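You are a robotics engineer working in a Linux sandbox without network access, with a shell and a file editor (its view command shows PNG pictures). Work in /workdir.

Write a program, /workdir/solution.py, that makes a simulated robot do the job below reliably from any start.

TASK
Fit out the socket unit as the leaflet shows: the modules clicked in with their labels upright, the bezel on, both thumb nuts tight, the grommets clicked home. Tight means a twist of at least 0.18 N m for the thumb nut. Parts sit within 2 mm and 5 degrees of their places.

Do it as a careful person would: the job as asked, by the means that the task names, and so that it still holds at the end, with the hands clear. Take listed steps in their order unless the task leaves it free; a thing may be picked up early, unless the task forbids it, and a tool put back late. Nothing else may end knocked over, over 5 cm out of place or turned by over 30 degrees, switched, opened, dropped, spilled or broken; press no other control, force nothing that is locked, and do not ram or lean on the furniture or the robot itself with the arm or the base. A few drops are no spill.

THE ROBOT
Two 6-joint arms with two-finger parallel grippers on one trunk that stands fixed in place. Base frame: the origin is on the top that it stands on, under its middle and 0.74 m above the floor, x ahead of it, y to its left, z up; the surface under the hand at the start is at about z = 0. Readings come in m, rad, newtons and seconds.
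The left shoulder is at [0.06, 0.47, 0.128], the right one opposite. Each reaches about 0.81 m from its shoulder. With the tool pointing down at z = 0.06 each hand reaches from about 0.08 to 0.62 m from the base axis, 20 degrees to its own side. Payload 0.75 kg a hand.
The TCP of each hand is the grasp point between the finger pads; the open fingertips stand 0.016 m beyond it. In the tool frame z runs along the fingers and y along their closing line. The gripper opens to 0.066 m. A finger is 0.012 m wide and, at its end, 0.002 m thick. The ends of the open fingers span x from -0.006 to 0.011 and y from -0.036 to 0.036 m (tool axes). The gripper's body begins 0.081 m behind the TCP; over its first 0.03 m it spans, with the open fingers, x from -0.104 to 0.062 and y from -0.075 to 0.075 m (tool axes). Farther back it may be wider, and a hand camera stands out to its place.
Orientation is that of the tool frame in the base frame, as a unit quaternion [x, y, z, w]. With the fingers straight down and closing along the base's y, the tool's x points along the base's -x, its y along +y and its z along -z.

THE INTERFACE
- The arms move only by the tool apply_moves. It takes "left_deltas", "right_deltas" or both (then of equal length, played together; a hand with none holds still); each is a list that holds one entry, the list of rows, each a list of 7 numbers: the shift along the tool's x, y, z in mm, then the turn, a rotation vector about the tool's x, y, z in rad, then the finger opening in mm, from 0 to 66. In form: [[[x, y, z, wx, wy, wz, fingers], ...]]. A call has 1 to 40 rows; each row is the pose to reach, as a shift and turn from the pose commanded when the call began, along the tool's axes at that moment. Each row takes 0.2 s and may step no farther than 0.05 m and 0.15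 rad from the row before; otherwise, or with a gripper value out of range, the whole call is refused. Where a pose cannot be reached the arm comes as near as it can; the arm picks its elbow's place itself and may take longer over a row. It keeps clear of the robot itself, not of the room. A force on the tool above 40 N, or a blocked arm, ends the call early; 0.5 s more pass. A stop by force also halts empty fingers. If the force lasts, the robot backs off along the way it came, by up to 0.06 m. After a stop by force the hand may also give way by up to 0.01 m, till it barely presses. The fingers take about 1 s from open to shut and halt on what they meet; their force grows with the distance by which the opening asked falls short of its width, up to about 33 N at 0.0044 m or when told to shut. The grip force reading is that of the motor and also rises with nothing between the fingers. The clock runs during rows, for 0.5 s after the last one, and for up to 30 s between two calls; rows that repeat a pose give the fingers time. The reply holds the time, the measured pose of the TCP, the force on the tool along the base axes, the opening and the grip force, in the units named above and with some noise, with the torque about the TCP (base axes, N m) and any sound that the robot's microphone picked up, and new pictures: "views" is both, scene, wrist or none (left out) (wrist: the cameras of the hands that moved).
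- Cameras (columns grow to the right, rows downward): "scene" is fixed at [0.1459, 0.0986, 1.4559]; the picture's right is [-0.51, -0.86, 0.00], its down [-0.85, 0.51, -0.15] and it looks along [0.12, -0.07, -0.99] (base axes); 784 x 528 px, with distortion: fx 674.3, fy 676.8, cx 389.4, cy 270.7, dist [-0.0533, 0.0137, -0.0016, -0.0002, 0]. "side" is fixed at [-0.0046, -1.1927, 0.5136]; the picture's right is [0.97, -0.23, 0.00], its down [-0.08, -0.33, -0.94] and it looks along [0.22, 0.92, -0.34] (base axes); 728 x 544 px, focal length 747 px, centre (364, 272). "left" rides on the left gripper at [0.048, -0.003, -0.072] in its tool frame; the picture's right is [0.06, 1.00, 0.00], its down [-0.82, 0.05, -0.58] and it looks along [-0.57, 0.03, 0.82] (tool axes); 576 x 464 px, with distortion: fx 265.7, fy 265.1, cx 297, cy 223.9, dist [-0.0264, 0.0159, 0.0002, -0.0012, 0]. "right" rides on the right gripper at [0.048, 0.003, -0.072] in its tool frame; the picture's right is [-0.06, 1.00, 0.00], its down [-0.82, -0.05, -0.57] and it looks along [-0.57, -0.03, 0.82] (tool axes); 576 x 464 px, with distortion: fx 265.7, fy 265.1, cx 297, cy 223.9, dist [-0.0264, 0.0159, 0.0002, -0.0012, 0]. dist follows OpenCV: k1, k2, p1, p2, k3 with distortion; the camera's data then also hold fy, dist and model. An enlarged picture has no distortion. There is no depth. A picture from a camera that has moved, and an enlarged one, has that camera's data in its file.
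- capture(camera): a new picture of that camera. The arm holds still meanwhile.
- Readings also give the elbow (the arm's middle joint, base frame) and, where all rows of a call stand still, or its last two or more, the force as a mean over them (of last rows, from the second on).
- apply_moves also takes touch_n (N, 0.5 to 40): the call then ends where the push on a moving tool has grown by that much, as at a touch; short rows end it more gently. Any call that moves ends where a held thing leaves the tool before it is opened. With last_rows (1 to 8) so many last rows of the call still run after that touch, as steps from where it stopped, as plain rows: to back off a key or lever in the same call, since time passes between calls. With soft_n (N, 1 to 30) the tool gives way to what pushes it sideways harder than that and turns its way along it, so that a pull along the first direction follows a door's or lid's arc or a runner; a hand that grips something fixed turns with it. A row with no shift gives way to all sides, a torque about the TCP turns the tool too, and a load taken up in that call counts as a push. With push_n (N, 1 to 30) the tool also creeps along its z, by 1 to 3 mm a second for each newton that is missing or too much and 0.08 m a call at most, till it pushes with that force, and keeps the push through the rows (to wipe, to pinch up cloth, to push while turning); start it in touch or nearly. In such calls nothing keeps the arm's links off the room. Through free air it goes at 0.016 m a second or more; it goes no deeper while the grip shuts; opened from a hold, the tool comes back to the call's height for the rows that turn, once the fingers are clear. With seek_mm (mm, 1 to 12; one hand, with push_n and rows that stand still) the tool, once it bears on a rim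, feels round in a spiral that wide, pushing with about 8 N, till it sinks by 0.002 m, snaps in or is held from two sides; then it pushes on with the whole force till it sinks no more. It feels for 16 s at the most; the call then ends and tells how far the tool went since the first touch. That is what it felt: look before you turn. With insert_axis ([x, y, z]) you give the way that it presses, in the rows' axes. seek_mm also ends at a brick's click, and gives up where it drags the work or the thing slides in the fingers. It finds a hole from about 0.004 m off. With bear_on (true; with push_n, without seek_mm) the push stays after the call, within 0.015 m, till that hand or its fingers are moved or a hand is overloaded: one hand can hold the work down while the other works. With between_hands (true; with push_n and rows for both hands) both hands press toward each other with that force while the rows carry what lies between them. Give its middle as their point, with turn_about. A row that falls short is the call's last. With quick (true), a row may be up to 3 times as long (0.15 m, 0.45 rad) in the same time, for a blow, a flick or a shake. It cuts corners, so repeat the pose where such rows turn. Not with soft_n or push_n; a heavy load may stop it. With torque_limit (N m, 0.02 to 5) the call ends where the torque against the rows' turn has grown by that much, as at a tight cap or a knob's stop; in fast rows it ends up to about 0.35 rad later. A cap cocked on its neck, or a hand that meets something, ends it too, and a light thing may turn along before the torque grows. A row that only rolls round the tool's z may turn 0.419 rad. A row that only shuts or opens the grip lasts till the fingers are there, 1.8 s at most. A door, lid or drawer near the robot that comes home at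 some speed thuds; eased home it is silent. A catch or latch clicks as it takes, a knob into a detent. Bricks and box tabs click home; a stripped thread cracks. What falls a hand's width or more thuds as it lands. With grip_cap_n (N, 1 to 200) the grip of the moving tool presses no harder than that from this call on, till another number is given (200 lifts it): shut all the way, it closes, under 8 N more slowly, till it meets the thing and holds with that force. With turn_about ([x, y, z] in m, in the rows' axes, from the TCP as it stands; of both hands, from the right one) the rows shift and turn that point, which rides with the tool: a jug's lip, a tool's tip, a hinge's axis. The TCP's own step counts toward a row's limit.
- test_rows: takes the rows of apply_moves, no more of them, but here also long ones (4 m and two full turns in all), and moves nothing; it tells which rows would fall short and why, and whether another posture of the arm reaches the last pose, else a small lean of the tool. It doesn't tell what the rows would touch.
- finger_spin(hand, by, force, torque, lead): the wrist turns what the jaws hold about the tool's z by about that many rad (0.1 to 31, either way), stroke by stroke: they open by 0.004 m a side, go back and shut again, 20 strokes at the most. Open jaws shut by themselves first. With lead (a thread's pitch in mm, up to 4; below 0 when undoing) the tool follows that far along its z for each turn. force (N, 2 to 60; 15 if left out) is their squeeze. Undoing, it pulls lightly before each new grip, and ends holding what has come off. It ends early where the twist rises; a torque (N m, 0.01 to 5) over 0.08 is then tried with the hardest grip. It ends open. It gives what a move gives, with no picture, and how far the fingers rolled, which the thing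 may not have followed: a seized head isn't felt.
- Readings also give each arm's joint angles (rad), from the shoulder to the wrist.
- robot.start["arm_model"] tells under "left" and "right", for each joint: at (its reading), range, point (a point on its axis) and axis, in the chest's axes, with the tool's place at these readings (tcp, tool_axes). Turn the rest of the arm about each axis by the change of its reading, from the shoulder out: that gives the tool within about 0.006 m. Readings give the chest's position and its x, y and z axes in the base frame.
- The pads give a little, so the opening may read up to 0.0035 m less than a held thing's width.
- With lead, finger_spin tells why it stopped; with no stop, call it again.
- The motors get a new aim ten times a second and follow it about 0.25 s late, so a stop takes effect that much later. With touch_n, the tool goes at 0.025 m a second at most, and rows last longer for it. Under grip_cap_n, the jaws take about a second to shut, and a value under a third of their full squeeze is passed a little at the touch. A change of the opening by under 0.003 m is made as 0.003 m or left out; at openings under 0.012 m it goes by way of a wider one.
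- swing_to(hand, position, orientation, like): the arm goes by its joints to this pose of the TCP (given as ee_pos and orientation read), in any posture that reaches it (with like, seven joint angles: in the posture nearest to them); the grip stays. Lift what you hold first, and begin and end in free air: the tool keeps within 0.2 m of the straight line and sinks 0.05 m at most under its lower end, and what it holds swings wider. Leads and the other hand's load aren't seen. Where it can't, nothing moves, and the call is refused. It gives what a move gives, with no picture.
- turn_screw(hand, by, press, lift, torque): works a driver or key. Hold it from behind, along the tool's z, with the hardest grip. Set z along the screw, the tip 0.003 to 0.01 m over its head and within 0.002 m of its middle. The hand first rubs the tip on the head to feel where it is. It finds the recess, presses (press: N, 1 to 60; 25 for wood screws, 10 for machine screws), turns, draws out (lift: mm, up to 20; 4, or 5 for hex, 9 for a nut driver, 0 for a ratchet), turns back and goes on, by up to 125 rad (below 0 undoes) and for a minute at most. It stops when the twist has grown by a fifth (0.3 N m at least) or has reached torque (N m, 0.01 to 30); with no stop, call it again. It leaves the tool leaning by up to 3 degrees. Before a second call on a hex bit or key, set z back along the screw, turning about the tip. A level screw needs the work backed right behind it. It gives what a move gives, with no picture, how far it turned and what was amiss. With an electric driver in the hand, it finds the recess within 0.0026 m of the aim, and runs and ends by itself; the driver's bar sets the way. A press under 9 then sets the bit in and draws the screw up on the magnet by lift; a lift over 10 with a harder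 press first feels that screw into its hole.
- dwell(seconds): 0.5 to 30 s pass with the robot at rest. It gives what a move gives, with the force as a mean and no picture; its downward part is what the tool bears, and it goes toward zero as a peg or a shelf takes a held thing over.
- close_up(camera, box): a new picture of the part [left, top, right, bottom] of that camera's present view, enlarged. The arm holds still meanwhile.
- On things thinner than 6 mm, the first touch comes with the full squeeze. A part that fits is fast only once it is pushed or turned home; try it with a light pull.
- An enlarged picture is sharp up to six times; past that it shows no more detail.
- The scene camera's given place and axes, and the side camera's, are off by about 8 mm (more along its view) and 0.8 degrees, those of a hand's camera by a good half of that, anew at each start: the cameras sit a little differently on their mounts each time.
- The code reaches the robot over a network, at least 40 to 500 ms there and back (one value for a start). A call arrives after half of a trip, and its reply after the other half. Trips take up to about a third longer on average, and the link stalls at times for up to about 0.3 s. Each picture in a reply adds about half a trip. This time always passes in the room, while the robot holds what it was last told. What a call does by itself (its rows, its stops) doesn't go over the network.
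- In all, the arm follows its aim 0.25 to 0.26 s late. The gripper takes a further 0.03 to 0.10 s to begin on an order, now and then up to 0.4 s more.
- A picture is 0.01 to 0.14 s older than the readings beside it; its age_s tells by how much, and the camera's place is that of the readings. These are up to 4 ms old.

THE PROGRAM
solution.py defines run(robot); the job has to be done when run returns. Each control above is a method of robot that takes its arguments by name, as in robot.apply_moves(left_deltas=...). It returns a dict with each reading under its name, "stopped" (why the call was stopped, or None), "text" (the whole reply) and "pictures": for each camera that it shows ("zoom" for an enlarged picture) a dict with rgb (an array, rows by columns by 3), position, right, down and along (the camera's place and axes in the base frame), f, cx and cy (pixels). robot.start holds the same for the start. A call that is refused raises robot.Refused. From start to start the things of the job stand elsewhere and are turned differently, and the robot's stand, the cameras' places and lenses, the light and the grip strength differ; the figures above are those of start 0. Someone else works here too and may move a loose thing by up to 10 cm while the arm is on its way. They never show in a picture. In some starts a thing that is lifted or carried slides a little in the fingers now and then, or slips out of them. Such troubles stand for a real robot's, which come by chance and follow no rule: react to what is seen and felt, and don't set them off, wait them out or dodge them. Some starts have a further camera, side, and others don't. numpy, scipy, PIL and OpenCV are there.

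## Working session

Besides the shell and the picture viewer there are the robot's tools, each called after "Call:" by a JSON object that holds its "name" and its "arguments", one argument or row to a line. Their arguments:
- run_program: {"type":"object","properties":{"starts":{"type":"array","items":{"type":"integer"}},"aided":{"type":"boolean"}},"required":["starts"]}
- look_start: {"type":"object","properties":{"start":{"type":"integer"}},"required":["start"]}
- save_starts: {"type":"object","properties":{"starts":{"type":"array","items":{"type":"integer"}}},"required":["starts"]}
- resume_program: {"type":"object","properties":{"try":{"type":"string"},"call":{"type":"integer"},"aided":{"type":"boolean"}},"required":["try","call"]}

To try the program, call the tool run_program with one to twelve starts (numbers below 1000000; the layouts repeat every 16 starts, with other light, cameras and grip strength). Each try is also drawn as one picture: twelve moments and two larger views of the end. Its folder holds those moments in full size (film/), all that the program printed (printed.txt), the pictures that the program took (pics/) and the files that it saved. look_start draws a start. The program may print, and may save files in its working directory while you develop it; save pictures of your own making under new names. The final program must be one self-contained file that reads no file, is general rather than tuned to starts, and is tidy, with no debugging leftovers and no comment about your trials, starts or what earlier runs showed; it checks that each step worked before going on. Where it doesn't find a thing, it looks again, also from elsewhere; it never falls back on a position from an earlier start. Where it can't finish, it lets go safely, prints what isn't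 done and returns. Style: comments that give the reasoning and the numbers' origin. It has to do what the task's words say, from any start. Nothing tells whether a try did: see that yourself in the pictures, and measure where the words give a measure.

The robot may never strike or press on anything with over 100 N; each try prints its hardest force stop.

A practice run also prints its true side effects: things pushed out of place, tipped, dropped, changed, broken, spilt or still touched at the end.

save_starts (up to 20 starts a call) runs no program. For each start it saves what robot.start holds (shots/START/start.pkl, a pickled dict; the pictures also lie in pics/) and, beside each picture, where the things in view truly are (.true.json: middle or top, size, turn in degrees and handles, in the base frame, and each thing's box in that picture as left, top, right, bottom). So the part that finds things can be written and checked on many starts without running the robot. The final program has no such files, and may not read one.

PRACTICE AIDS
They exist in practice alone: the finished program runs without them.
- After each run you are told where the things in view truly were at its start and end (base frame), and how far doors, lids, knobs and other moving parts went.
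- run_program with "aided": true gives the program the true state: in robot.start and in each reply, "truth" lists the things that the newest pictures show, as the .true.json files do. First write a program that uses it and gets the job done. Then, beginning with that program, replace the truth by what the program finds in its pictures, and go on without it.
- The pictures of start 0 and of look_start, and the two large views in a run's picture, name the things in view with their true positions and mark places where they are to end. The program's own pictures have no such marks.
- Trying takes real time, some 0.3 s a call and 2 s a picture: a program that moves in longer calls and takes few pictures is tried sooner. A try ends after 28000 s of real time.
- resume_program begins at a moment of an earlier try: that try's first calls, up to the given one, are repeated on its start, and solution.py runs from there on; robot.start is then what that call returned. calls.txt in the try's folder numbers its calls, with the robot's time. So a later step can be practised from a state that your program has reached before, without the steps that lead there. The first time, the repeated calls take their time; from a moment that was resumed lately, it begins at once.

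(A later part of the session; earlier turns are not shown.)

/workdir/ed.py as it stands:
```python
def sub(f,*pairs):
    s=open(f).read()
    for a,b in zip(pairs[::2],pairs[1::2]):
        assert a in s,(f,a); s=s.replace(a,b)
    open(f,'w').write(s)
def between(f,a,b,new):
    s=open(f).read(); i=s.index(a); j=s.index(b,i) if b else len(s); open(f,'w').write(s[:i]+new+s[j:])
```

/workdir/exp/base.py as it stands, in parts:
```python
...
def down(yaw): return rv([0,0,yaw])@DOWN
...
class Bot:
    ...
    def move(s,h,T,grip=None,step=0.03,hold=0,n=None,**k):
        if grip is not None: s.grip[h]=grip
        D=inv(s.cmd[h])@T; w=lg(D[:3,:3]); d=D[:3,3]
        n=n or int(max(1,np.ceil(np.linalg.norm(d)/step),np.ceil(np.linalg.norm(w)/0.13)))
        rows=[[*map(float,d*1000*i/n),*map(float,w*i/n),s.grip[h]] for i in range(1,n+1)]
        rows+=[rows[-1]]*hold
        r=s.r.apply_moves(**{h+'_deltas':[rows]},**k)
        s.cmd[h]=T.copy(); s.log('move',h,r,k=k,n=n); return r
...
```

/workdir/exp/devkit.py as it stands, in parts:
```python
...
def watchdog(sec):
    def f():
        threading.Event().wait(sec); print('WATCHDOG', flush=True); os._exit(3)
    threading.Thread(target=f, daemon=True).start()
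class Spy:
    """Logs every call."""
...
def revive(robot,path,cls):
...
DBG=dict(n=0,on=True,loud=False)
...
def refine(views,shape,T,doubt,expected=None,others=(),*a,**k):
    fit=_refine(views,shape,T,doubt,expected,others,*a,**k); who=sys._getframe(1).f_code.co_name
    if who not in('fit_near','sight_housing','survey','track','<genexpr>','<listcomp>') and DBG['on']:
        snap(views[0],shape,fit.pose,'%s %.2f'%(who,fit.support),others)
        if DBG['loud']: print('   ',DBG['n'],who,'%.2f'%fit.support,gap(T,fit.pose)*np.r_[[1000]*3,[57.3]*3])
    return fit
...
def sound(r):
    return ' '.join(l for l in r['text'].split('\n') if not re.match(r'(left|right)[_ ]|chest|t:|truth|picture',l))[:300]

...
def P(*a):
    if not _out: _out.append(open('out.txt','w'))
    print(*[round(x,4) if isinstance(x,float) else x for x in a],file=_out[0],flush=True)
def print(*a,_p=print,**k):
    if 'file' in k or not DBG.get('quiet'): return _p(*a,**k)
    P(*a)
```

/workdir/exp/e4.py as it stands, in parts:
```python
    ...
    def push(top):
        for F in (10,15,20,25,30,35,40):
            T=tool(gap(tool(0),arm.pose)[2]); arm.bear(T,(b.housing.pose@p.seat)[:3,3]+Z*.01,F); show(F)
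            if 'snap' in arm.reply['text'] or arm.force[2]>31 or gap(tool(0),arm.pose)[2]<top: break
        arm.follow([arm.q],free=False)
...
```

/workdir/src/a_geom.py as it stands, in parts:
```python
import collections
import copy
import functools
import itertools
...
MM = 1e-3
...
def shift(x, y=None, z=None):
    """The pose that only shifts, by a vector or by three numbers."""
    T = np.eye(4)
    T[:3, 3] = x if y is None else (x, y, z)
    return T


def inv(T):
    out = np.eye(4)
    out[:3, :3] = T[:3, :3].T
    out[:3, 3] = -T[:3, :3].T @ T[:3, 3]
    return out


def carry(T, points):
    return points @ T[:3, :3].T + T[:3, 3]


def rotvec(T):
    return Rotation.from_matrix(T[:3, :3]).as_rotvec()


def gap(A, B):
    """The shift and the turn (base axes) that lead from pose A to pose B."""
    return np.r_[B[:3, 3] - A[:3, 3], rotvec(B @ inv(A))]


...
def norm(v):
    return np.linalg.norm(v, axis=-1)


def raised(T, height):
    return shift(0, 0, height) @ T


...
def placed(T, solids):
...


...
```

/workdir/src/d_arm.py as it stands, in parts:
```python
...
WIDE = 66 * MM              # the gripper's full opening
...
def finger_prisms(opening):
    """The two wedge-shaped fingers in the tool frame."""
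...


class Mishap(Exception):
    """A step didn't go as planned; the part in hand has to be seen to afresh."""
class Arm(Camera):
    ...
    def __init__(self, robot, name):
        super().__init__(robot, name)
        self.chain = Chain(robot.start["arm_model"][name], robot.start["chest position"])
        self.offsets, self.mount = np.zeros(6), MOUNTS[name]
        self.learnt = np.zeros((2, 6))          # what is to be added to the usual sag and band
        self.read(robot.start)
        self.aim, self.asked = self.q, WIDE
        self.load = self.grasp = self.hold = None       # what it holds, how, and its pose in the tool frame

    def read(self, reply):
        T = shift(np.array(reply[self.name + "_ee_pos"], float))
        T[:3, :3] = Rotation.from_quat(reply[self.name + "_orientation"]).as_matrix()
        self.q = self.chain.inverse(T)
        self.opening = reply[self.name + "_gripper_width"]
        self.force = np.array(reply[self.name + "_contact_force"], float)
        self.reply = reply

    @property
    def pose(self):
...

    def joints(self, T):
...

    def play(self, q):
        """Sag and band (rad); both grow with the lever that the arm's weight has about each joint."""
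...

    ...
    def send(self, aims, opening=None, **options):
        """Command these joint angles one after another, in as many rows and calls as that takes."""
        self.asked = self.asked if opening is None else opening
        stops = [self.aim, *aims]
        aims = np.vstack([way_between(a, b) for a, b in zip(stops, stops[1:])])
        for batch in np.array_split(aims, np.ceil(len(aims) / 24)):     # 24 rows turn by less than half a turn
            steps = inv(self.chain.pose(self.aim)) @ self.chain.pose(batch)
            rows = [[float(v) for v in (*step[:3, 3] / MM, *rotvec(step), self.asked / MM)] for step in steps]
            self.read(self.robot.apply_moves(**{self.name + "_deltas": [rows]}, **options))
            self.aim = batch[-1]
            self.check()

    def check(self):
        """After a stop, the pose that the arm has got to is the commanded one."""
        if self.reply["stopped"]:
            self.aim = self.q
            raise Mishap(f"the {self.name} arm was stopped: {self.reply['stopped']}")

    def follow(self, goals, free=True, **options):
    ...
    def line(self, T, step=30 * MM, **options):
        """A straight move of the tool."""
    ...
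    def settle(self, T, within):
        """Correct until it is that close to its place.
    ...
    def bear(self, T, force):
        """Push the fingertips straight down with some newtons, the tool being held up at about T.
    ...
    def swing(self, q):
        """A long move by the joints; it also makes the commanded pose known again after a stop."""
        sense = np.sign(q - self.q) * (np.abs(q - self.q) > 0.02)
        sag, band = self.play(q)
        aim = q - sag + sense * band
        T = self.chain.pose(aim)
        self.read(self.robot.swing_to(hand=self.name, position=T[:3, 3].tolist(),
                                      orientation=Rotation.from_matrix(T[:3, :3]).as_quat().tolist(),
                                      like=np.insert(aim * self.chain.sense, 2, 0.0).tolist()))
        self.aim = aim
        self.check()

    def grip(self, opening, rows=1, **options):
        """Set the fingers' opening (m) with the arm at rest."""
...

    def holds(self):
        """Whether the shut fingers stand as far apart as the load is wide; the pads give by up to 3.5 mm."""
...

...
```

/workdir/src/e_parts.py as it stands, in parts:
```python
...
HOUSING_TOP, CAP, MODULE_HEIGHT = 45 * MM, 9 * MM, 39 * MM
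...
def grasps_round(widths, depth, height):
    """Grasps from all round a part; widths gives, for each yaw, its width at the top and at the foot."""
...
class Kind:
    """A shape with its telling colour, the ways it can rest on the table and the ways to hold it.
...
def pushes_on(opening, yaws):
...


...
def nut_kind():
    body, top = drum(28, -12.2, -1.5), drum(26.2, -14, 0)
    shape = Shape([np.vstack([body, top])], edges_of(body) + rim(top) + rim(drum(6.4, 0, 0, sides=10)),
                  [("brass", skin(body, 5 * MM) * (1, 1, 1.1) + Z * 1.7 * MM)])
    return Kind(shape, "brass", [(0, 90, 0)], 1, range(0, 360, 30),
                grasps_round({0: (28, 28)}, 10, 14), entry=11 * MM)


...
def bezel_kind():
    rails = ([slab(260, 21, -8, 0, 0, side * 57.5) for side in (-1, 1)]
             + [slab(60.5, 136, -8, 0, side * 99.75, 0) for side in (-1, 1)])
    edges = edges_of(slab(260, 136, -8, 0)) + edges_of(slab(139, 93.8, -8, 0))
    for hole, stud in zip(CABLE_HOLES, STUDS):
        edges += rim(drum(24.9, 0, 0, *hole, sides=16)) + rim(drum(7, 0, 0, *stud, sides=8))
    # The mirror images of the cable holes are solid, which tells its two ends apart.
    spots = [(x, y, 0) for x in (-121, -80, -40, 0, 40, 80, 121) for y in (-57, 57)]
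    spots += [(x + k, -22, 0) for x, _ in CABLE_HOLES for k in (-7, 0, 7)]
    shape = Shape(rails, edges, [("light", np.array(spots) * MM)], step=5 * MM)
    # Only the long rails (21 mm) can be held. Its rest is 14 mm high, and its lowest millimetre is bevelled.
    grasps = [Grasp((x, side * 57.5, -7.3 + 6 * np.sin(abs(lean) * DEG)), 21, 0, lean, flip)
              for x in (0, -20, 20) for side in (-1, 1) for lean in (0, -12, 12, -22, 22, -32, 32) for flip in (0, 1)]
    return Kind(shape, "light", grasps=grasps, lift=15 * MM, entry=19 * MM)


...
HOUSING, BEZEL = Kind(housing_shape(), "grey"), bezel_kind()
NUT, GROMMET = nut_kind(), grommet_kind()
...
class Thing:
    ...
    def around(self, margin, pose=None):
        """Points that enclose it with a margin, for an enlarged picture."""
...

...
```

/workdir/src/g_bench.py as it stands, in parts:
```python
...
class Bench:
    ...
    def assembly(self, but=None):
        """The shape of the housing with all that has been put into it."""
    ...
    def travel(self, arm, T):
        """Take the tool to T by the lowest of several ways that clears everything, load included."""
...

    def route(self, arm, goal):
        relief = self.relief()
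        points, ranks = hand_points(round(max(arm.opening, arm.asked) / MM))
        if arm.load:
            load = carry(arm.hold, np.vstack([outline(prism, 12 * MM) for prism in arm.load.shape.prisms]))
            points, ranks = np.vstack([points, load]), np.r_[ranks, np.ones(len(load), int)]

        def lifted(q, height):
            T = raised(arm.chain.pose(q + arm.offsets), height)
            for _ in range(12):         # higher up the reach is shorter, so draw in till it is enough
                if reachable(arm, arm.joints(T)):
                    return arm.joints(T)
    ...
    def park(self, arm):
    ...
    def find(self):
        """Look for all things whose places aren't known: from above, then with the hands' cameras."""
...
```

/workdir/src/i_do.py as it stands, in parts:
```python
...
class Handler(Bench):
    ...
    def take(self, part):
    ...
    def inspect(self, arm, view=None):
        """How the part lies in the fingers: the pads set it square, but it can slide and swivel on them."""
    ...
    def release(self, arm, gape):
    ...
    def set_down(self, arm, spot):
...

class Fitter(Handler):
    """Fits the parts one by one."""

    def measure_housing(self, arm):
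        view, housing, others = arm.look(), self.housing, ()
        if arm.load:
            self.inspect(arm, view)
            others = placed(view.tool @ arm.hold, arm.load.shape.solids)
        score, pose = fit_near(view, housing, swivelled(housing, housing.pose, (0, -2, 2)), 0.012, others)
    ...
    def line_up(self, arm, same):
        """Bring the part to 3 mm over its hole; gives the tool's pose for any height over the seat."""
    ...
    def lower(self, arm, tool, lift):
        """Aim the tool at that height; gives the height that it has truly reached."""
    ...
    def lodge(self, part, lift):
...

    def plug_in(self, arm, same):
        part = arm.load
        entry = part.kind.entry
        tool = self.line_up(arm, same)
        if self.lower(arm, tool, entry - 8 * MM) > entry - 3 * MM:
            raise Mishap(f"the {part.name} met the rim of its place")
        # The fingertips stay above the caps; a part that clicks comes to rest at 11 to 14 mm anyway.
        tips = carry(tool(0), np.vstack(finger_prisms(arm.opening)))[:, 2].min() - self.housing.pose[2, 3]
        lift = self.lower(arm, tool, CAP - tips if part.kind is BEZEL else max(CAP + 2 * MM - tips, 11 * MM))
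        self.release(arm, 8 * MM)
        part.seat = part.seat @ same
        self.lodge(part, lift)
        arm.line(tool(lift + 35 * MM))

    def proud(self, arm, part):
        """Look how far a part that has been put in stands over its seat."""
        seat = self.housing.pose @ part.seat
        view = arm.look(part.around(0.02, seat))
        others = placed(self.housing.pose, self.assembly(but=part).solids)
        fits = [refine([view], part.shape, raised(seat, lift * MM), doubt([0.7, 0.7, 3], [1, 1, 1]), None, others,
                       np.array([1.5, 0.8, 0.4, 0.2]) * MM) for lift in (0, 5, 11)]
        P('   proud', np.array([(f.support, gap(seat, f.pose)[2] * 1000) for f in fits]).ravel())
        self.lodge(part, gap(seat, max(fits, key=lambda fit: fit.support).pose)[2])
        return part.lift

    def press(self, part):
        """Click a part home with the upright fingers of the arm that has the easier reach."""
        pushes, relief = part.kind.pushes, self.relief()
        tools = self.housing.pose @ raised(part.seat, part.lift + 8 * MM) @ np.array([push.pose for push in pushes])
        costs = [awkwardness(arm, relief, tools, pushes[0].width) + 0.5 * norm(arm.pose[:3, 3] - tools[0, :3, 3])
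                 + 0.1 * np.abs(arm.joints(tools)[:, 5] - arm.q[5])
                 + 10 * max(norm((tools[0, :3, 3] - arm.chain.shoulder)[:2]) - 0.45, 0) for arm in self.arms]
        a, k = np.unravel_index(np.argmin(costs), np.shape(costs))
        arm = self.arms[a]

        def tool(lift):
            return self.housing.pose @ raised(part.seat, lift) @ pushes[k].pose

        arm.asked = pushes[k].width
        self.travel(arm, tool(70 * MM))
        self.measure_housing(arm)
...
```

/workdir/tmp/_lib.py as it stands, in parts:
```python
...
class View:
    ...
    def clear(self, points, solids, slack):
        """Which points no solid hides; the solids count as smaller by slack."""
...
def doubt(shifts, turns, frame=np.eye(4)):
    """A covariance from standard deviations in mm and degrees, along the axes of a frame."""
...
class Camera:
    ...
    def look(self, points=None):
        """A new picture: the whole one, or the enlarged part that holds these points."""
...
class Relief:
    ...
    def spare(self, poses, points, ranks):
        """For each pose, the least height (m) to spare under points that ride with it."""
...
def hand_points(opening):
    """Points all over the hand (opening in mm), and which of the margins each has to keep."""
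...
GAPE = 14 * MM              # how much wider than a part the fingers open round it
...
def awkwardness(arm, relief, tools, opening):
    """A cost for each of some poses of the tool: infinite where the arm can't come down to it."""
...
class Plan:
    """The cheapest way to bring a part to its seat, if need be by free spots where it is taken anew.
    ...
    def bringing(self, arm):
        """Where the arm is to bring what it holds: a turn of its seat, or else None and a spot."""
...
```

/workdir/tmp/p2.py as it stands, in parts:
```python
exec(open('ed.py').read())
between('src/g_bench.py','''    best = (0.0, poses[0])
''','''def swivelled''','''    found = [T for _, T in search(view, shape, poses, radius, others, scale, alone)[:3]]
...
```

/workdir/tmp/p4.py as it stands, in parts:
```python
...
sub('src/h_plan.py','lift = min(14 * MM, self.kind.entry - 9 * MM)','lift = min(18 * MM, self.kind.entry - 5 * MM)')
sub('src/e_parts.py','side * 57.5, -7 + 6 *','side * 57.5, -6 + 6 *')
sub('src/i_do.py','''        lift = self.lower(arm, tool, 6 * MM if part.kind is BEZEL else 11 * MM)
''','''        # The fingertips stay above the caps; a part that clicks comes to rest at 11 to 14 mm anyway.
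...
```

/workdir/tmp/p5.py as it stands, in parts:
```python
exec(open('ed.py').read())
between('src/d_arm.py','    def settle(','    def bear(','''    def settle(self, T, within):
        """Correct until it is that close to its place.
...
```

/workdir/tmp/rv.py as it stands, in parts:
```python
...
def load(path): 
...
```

```bash
cd /workdir; python - <<'E'
exec(open('ed.py').read())
sub('src/a_geom.py',"import collections\n","import collections\nimport contextlib\n")
sub('src/d_arm.py',"""        self.aim, self.asked = self.q, WIDE
""","""        self.aim, self.asked = self.q, WIDE
        self.adrift = True                      # whether the commanded pose is known only roughly
""",
"""        self.force = np.array(reply[self.name + "_contact_force"], float)
""","""        self.force = np.array(reply[self.name + "_contact_force"], float)
        self.twist = -T[:3, 2] @ reply[self.name + "_moment"]       # what resists a clockwise roll
""",
"""            rows = [[float(v) for v in (*step[:3, 3] / MM, *rotvec(step), self.asked / MM)] for step in steps]
            self.read(self.robot.apply_moves(**{self.name + "_deltas": [rows]}, **options))
            self.aim = batch[-1]
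            self.check()

    def check(self):
        \"\"\"After a stop, the pose that the arm has got to is the commanded one.\"\"\"
        if self.reply["stopped"]:
            self.aim = self.q
            raise Mishap(f"the {self.name} arm was stopped: {self.reply['stopped']}")
""","""            self.play_rows([(*step[:3, 3] / MM, *rotvec(step)) for step in steps], batch[-1], **options)

    def play_rows(self, rows, aim, **options):
        rows = [[float(v) for v in (*row, self.asked / MM)] for row in rows]
        self.note(self.robot.apply_moves(**{self.name + "_deltas": [rows]}, **options), aim)

    def note(self, reply, aim):
        \"\"\"Take in the reply to a move. After a stop, the robot holds the arm where it has got to.\"\"\"
        self.read(reply)
        self.aim = aim
        if reply["stopped"]:
            self.aim, self.adrift = self.q - self.play(self.q)[0], True
            raise Mishap(f"the {self.name} arm was stopped: {reply['stopped']}")

    def roll(self, angle, **options):
        \"\"\"Turn the wrist alone to that angle, in the long rows that are allowed for this.\"\"\"
        by = angle - self.aim[5]
        angles = np.linspace(0, by, 2 + int(abs(by) / 0.41))[1:]
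        self.play_rows([(0, 0, 0, 0, 0, a) for a in angles], np.r_[self.aim[:5], angle], **options)

    def seek(self):
        \"\"\"Let the robot feel round for a hole under the load; it ends with a stop, found or not.\"\"\"
        with contextlib.suppress(Mishap):
            self.grip(0, rows=2, push_n=6, seek_mm=4, insert_axis=(-self.chain.pose(self.aim)[2, :3]).tolist())
""",
"""        self.read(self.robot.swing_to(hand=self.name, position=T[:3, 3].tolist(),
                                      orientation=Rotation.from_matrix(T[:3, :3]).as_quat().tolist(),
                                      like=np.insert(aim * self.chain.sense, 2, 0.0).tolist()))
        self.aim = aim
        self.check()
""","""        self.note(self.robot.swing_to(hand=self.name, position=T[:3, 3].tolist(),
                                      orientation=Rotation.from_matrix(T[:3, :3]).as_quat().tolist(),
                                      like=np.insert(aim * self.chain.sense, 2, 0.0).tolist()), aim)
        self.adrift = False
""")
sub('src/g_bench.py',"""    def route(self, arm, goal):
        relief""","""    def route(self, arm, goal):
        if arm.adrift:
            arm.swing(arm.q)
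        relief""")
sub('src/e_parts.py',"""grasps_round({0: (28, 28)}, 10, 14), entry=11 * MM)""","""grasps_round({0: (28, 28)}, 10, 14), entry=11 * MM, pushes=pushes_on(38, range(0, 180, 30)))""",
"""    return Kind(shape, "light", grasps=grasps, lift=15 * MM, entry=19 * MM)""","""    return Kind(shape, "light", grasps=grasps, lift=15 * MM, entry=19 * MM, pushes=pushes_on(WIDE / MM, range(0, 180, 30)))""")
between('src/i_do.py',"    def plug_in(self, arm, same):",None,'''    def plug_in(self, arm, same):
        """Bring a part into its bay or hole, or onto its studs, as far as it goes with no force."""
        part = arm.load
        entry = part.kind.entry
        tool = self.line_up(arm, same)
        # A nut's bore has 0.2 mm of room and next to no lead-in, so it always has to be felt for.
        lift = self.lower(arm, tool, entry + 1 * MM if part.kind is NUT else entry - 8 * MM)
        if lift > entry - 3 * MM and part.kind is not BEZEL:
            arm.seek()
            offset = gap(tool(0), arm.pose)[:3]
            lift, self.housing.pose = offset[2], shift(offset * (0.5, 0.5, 0)) @ self.housing.pose
            P('   seek', offset * 1000, arm.force, sound(arm.reply))
        if lift > entry - 3 * MM or not arm.holds():
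            raise Mishap(f"the {part.name} met the rim of its place")
        # The fingertips stay above the caps; a part that clicks comes to rest at 11 to 14 mm anyway.
        tips = carry(tool(0), np.vstack(finger_prisms(arm.opening)))[:, 2].min() - self.housing.pose[2, 3]
        deepest = CAP - tips if part.kind is BEZEL else max(CAP + 2 * MM - tips, 11 * MM)
        if lift > deepest + 1 * MM:
            lift = self.lower(arm, tool, deepest)
        # A part that has caught on something swivels or slides in the fingers while the hand goes on.
        self.inspect(arm)
        corners = carry(inv(self.housing.pose @ part.seat @ same) @ arm.pose @ arm.hold, part.shape.corners)
        P('   in', (corners - part.shape.corners)[:, 2].max() * 1000)
        if (corners - part.shape.corners)[:, 2].max() > entry - 2 * MM:
            raise Mishap(f"the {part.name} has caught on its way in")
        self.release(arm, 8 * MM)
        part.seat = part.seat @ same
        self.lodge(part, lift)
        arm.line(tool(lift + 35 * MM))

    def proud(self, arm, part):
        """Look how far a part that has been put in stands over its seat."""
        seat = self.housing.pose @ part.seat
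        view = arm.look(part.around(0.02, seat))
        others = placed(self.housing.pose, self.assembly(but=part).solids)
        fits = [refine([view], part.shape, raised(seat, lift * MM), doubt([0.7, 0.7, 3], [1, 1, 1]), None, others,
                       np.array([1.5, 0.8, 0.4, 0.2]) * MM) for lift in (0, 5, 11)]
        P('   proud', np.array([(f.support, gap(seat, f.pose)[2] * 1000) for f in fits]).ravel())
        self.lodge(part, gap(seat, max(fits, key=lambda fit: fit.support).pose)[2])
        return part.lift

    def approach(self, part):
        """Bring the upright fingers of the arm with the easier reach over a part that has been put in.

        Gives that arm, and its tool's pose for any height of the fingertips over the seated part's top.
        """
        pushes, relief = part.kind.pushes, self.relief()
        tools = self.housing.pose @ raised(part.seat, part.lift + 8 * MM) @ np.array([push.pose for push in pushes])
        costs = [awkwardness(arm, relief, tools, pushes[0].width) + 0.5 * norm(arm.pose[:3, 3] - tools[0, :3, 3])
                 + 0.1 * np.abs(arm.joints(tools)[:, 5] - arm.q[5])
                 + 10 * max(norm((tools[0, :3, 3] - arm.chain.shoulder)[:2]) - 0.45, 0) for arm in self.arms]
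        if np.min(costs) == np.inf:
            raise Mishap(f"the {part.name} is out of reach")
        a, k = np.unravel_index(np.argmin(costs), np.shape(costs))
        arm = self.arms[a]

        def tool(lift):
            return self.housing.pose @ raised(part.seat, lift) @ pushes[k].pose

        arm.asked = pushes[k].width
        self.travel(arm, tool(70 * MM))
        self.measure_housing(arm)
        self.proud(arm, part)
        return arm, tool

    def confirm(self, arm, tool, part, felt):
        """A part counts as fitted when it was felt to be so, and is then seen to be down."""
        arm.line(tool(70 * MM))
        self.lodge(part, 0.0 if felt else part.lift)
        self.measure_housing(arm)
        part.fitted = self.proud(arm, part) < 2.5 * MM and felt
        if part.fitted:
            self.lodge(part, 0.0)

    def press(self, part):
        """Click a part home."""
        arm, tool = self.approach(part)
        arm.line(tool(part.lift + 5 * MM))
        arm.settle(tool(part.lift + 5 * MM), 1 * MM)
        self.lower(arm, tool, part.lift - 3 * MM)
        # The click comes at 18 to 35 N as read; one more push after it seats the part fully.
        clicked = False
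        for force in range(13, 40, 3):
            arm.bear(tool(gap(tool(0), arm.pose)[2]), force)
            P('   press', arm.name, force, gap(tool(0), arm.pose) * 1000, arm.force, sound(arm.reply))
            if clicked or arm.force[2] > 34.5:
                break
            clicked = "snap" in arm.reply["text"]
        self.confirm(arm, tool, part, gap(tool(0), arm.pose)[2] < 2 * MM)

    def tighten(self, part):
        """Run a nut down its six turns in fast strokes of the wrist, then tighten it in small steps."""
        arm, tool = self.approach(part)
        work = tool(-9 * MM)        # the fingertips stay 5 mm above the bezel
        arm.line(work)
        arm.settle(work, 1 * MM)
        low, high = roll_range(arm, self.relief())
        # Aimed at the middle of their friction, the other joints let the nut lead the hand.
        rest = arm.joints(work) - arm.play(arm.q)[0]
        tight, seated, turned = False, True, 0.0
        while not tight and turned < 9 * 2 * np.pi:
            arm.send([np.r_[rest[:5], arm.aim[5]]])
            arm.roll(low)
            arm.grip(0)
            if arm.opening < 22 * MM:
                raise Mishap(f"the fingers missed the {part.name}")
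            tight = seated and twist_tight(arm, high)
            if not tight:
                with contextlib.suppress(Mishap):
                    arm.roll(high, torque_limit=0.08)
                seated, turned = bool(arm.reply["stopped"]), turned + max(arm.q[5] - low, 2)
            P('   stroke', gap(work, arm.pose)[:3] * 1000, arm.force, arm.opening, arm.twist, arm.q[5], low, high, sound(arm.reply))
            arm.grip(part.kind.pushes[0].width)
        arm.roll(arm.joints(work)[5])
        self.confirm(arm, tool, part, tight)

    def bed_down(self, part):
        """The bezel drops the last 7 mm by itself; where it hasn't, a light push at both ends helps."""
        arm, tool = self.approach(part)
        P('   bezel', part.lift)
        for x in (-100 * MM, 100 * MM) if part.lift > 2 * MM else ():
            beside = shift(self.housing.pose[:3, 0] * x)
            arm.asked = 0.0
            self.travel(arm, beside @ tool(40 * MM))
            arm.line(beside @ tool(part.lift + 5 * MM))
            arm.line(beside @ tool(-3 * MM), step=5 * MM, free=False)
            arm.line(beside @ tool(40 * MM))
        arm.asked = WIDE
        self.confirm(arm, tool, part, True)

    def advance(self, part):
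        """The next step for this part, from where it now is."""
        self.find()
        arm = next((arm for arm in self.arms if arm.load is part), None)
        for thing in (self.housing, part):
            if thing.pose is None:
                raise Mishap(f"the {thing.name} wasn't found")
        if part.lift is not None:
            return {NUT: self.tighten, BEZEL: self.bed_down}.get(part.kind, self.press)(part)
        arm = arm or self.take(part)
        same, spot = Plan(self, part).bringing(arm)
        P(part.name, arm.name, arm.grasp.yaw, arm.grasp.lean, arm.grasp.flip, None if spot is None else spot[:3, 3])
        if spot is None:
            self.plug_in(arm, same)
        else:
            self.set_down(arm, spot)

    def recover(self):
        """After a mishap: feel what the hands still hold, and lift them clear."""
        for arm in self.arms:
            if arm.load:
                arm.grip(0)
                if not arm.holds():
                    arm.load.pose, arm.load = None, None
            if not arm.load and arm.asked == 0:
                arm.grip(arm.opening + GAPE)
            if arm.pose[2, 3] < 0.13:
                arm.line(raised(arm.pose, 45 * MM))

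    def fit(self, part):
        for _ in range(10):
            try:
                self.advance(part)
            except (Mishap, self.robot.Refused) as mishap:
                print(f"Trying anew: {mishap}.")
                self.recover()
            if part.fitted:
                break
''')
sub('src/i_do.py','''class Fitter(Handler):''','''def roll_range(arm, relief):
    """The angles between which the wrist can roll from where it is, with the hand's body clear."""
    angles = np.arange(-2.8, 2.85, 0.1)
    points, ranks = hand_points(round(arm.asked / MM))
    poses = arm.chain.pose(np.array([(*arm.q[:5], angle) for angle in angles]) + arm.offsets)
    blocked = angles[relief.spare(poses, points[ranks == 2], 3) < 0]
    return (max([-2.8, *(blocked[blocked < arm.q[5] - 0.2] + 0.1)]),
            min([2.8, *(blocked[blocked > arm.q[5] + 0.2] - 0.1)]))


def twist_tight(arm, limit):
    """Turn a held nut on in small steps; tells whether it got tight, or else still runs free.

    The reading holds up to 0.05 N m of the wrist's friction and 0.02 of noise, so 0.29 is asked
    of it where 0.18 is needed. A seated nut's twist grows by 0.03 N m a step.
    """
    twists = [0.0]
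    while arm.aim[5] < limit and np.mean(twists[-2:]) > 0.02 * min(len(twists) - 3, 6) - 0.03 and len(twists) < 25:
        arm.roll(arm.aim[5] + 0.04)
        twists.append(arm.twist)
        if np.mean(twists[-2:]) > 0.29:
            P('   twists', np.array(twists))
            return True
    P('   twists', np.array(twists))
    return False


class Fitter(Handler):''')
E
cat > exp/e10.py <<'E'
def run(robot):
    watchdog(1500); robot=Spy(robot); DBG['quiet']=DBG['loud']=True; t0=time.time()
    b=revive(robot,'/workdir/runs/018_start16/state.pkl',Fitter)
    for a in b.arms: a.adrift=False
    b.lodge(b.bezel,0.)
    try:
        for p in b.parts[9:]:
            b.fit(p); print('==',p.name,p.fitted,b.arms[0].reply['t'],b.arms[1].reply['t'],time.time()-t0)
            if not p.fitted: break
        for a in b.arms: b.park(a)
    finally: pickle.dump(robot.log,open('log.pkl','wb'))
E
python build.py exp/devkit.py exp/e10.py
```

```text
1984 lines
```

Call:
{"name": "resume_program", "arguments": {
  "try": "018_start16",
  "call": 802,
  "aided": true
}}

```text
start 16: the program ran to its end; ended at 2065 s after 386 calls; force stops 2, the hardest at 41 N; side effects: none; picture: runs/028_start16/film.png
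truly, at the start (base frame, m): socket unit housing middle [0.206, -0.048, 0.033], turned 140.0 degrees; bezel middle [0.458, 0.002, 0.019], turned -80.0 degrees; mains socket module middle [0.275, 0.257, 0.02], turned -133.0 degrees; mains socket module middle [0.38, 0.399, 0.02], turned -103.0 degrees; switch module middle [0.354, 0.246, 0.02], turned 59.0 degrees; charging module middle [0.387, -0.336, 0.011], turned -89.0 degrees; laptop module middle [0.476, -0.189, 0.011], turned 85.0 degrees; video module middle [0.458, 0.206, 0.011], turned -99.0 degrees; network module middle [0.241, -0.355, 0.011], turned 166.0 degrees; network module middle [0.248, -0.265, 0.011], turned -1.0 degrees; audio module middle [0.463, -0.319, 0.011], turned -67.0 degrees; thumb nut middle [0.127, -0.274, 0.007], turned 79.0 degrees; cable grommet middle [0.527, 0.295, 0.014], turned -19.0 degrees; thumb nut middle [0.42, -0.388, 0.007], turned 173.0 degrees; cable grommet middle [0.294, 0.121, 0.014], turned 79.0 degrees; bezel rest middle [0.458, 0.002, 0.007], turned -80.0 degrees
truly, at the end (base frame, m): socket unit housing middle [0.206, -0.049, 0.033], turned 140.0 degrees; bezel middle [0.207, -0.049, 0.05], turned 140.0 degrees; mains socket module middle [0.226, -0.096, 0.035], turned 140.0 degrees; mains socket module middle [0.191, -0.067, 0.035], turned 140.0 degrees; switch module middle [0.156, -0.037, 0.035], turned 140.0 degrees; charging module middle [0.265, -0.068, 0.035], turned -40.0 degrees; laptop module middle [0.248, -0.053, 0.035], turned -40.0 degrees; video module middle [0.23, -0.038, 0.035], turned -40.0 degrees; network module middle [0.213, -0.023, 0.035], turned -40.0 degrees; network module middle [0.195, -0.008, 0.035], turned -40.0 degrees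; audio module middle [0.177, 0.006, 0.035], turned -40.0 degrees; thumb nut middle [0.15, 0.039, 0.061], turned 32.0 degrees; cable grommet middle [0.113, -0.004, 0.049], turned -85.0 degrees; thumb nut middle [0.303, -0.089, 0.061], turned 176.0 degrees; cable grommet middle [0.266, -0.133, 0.049], turned 97.0 degrees
```

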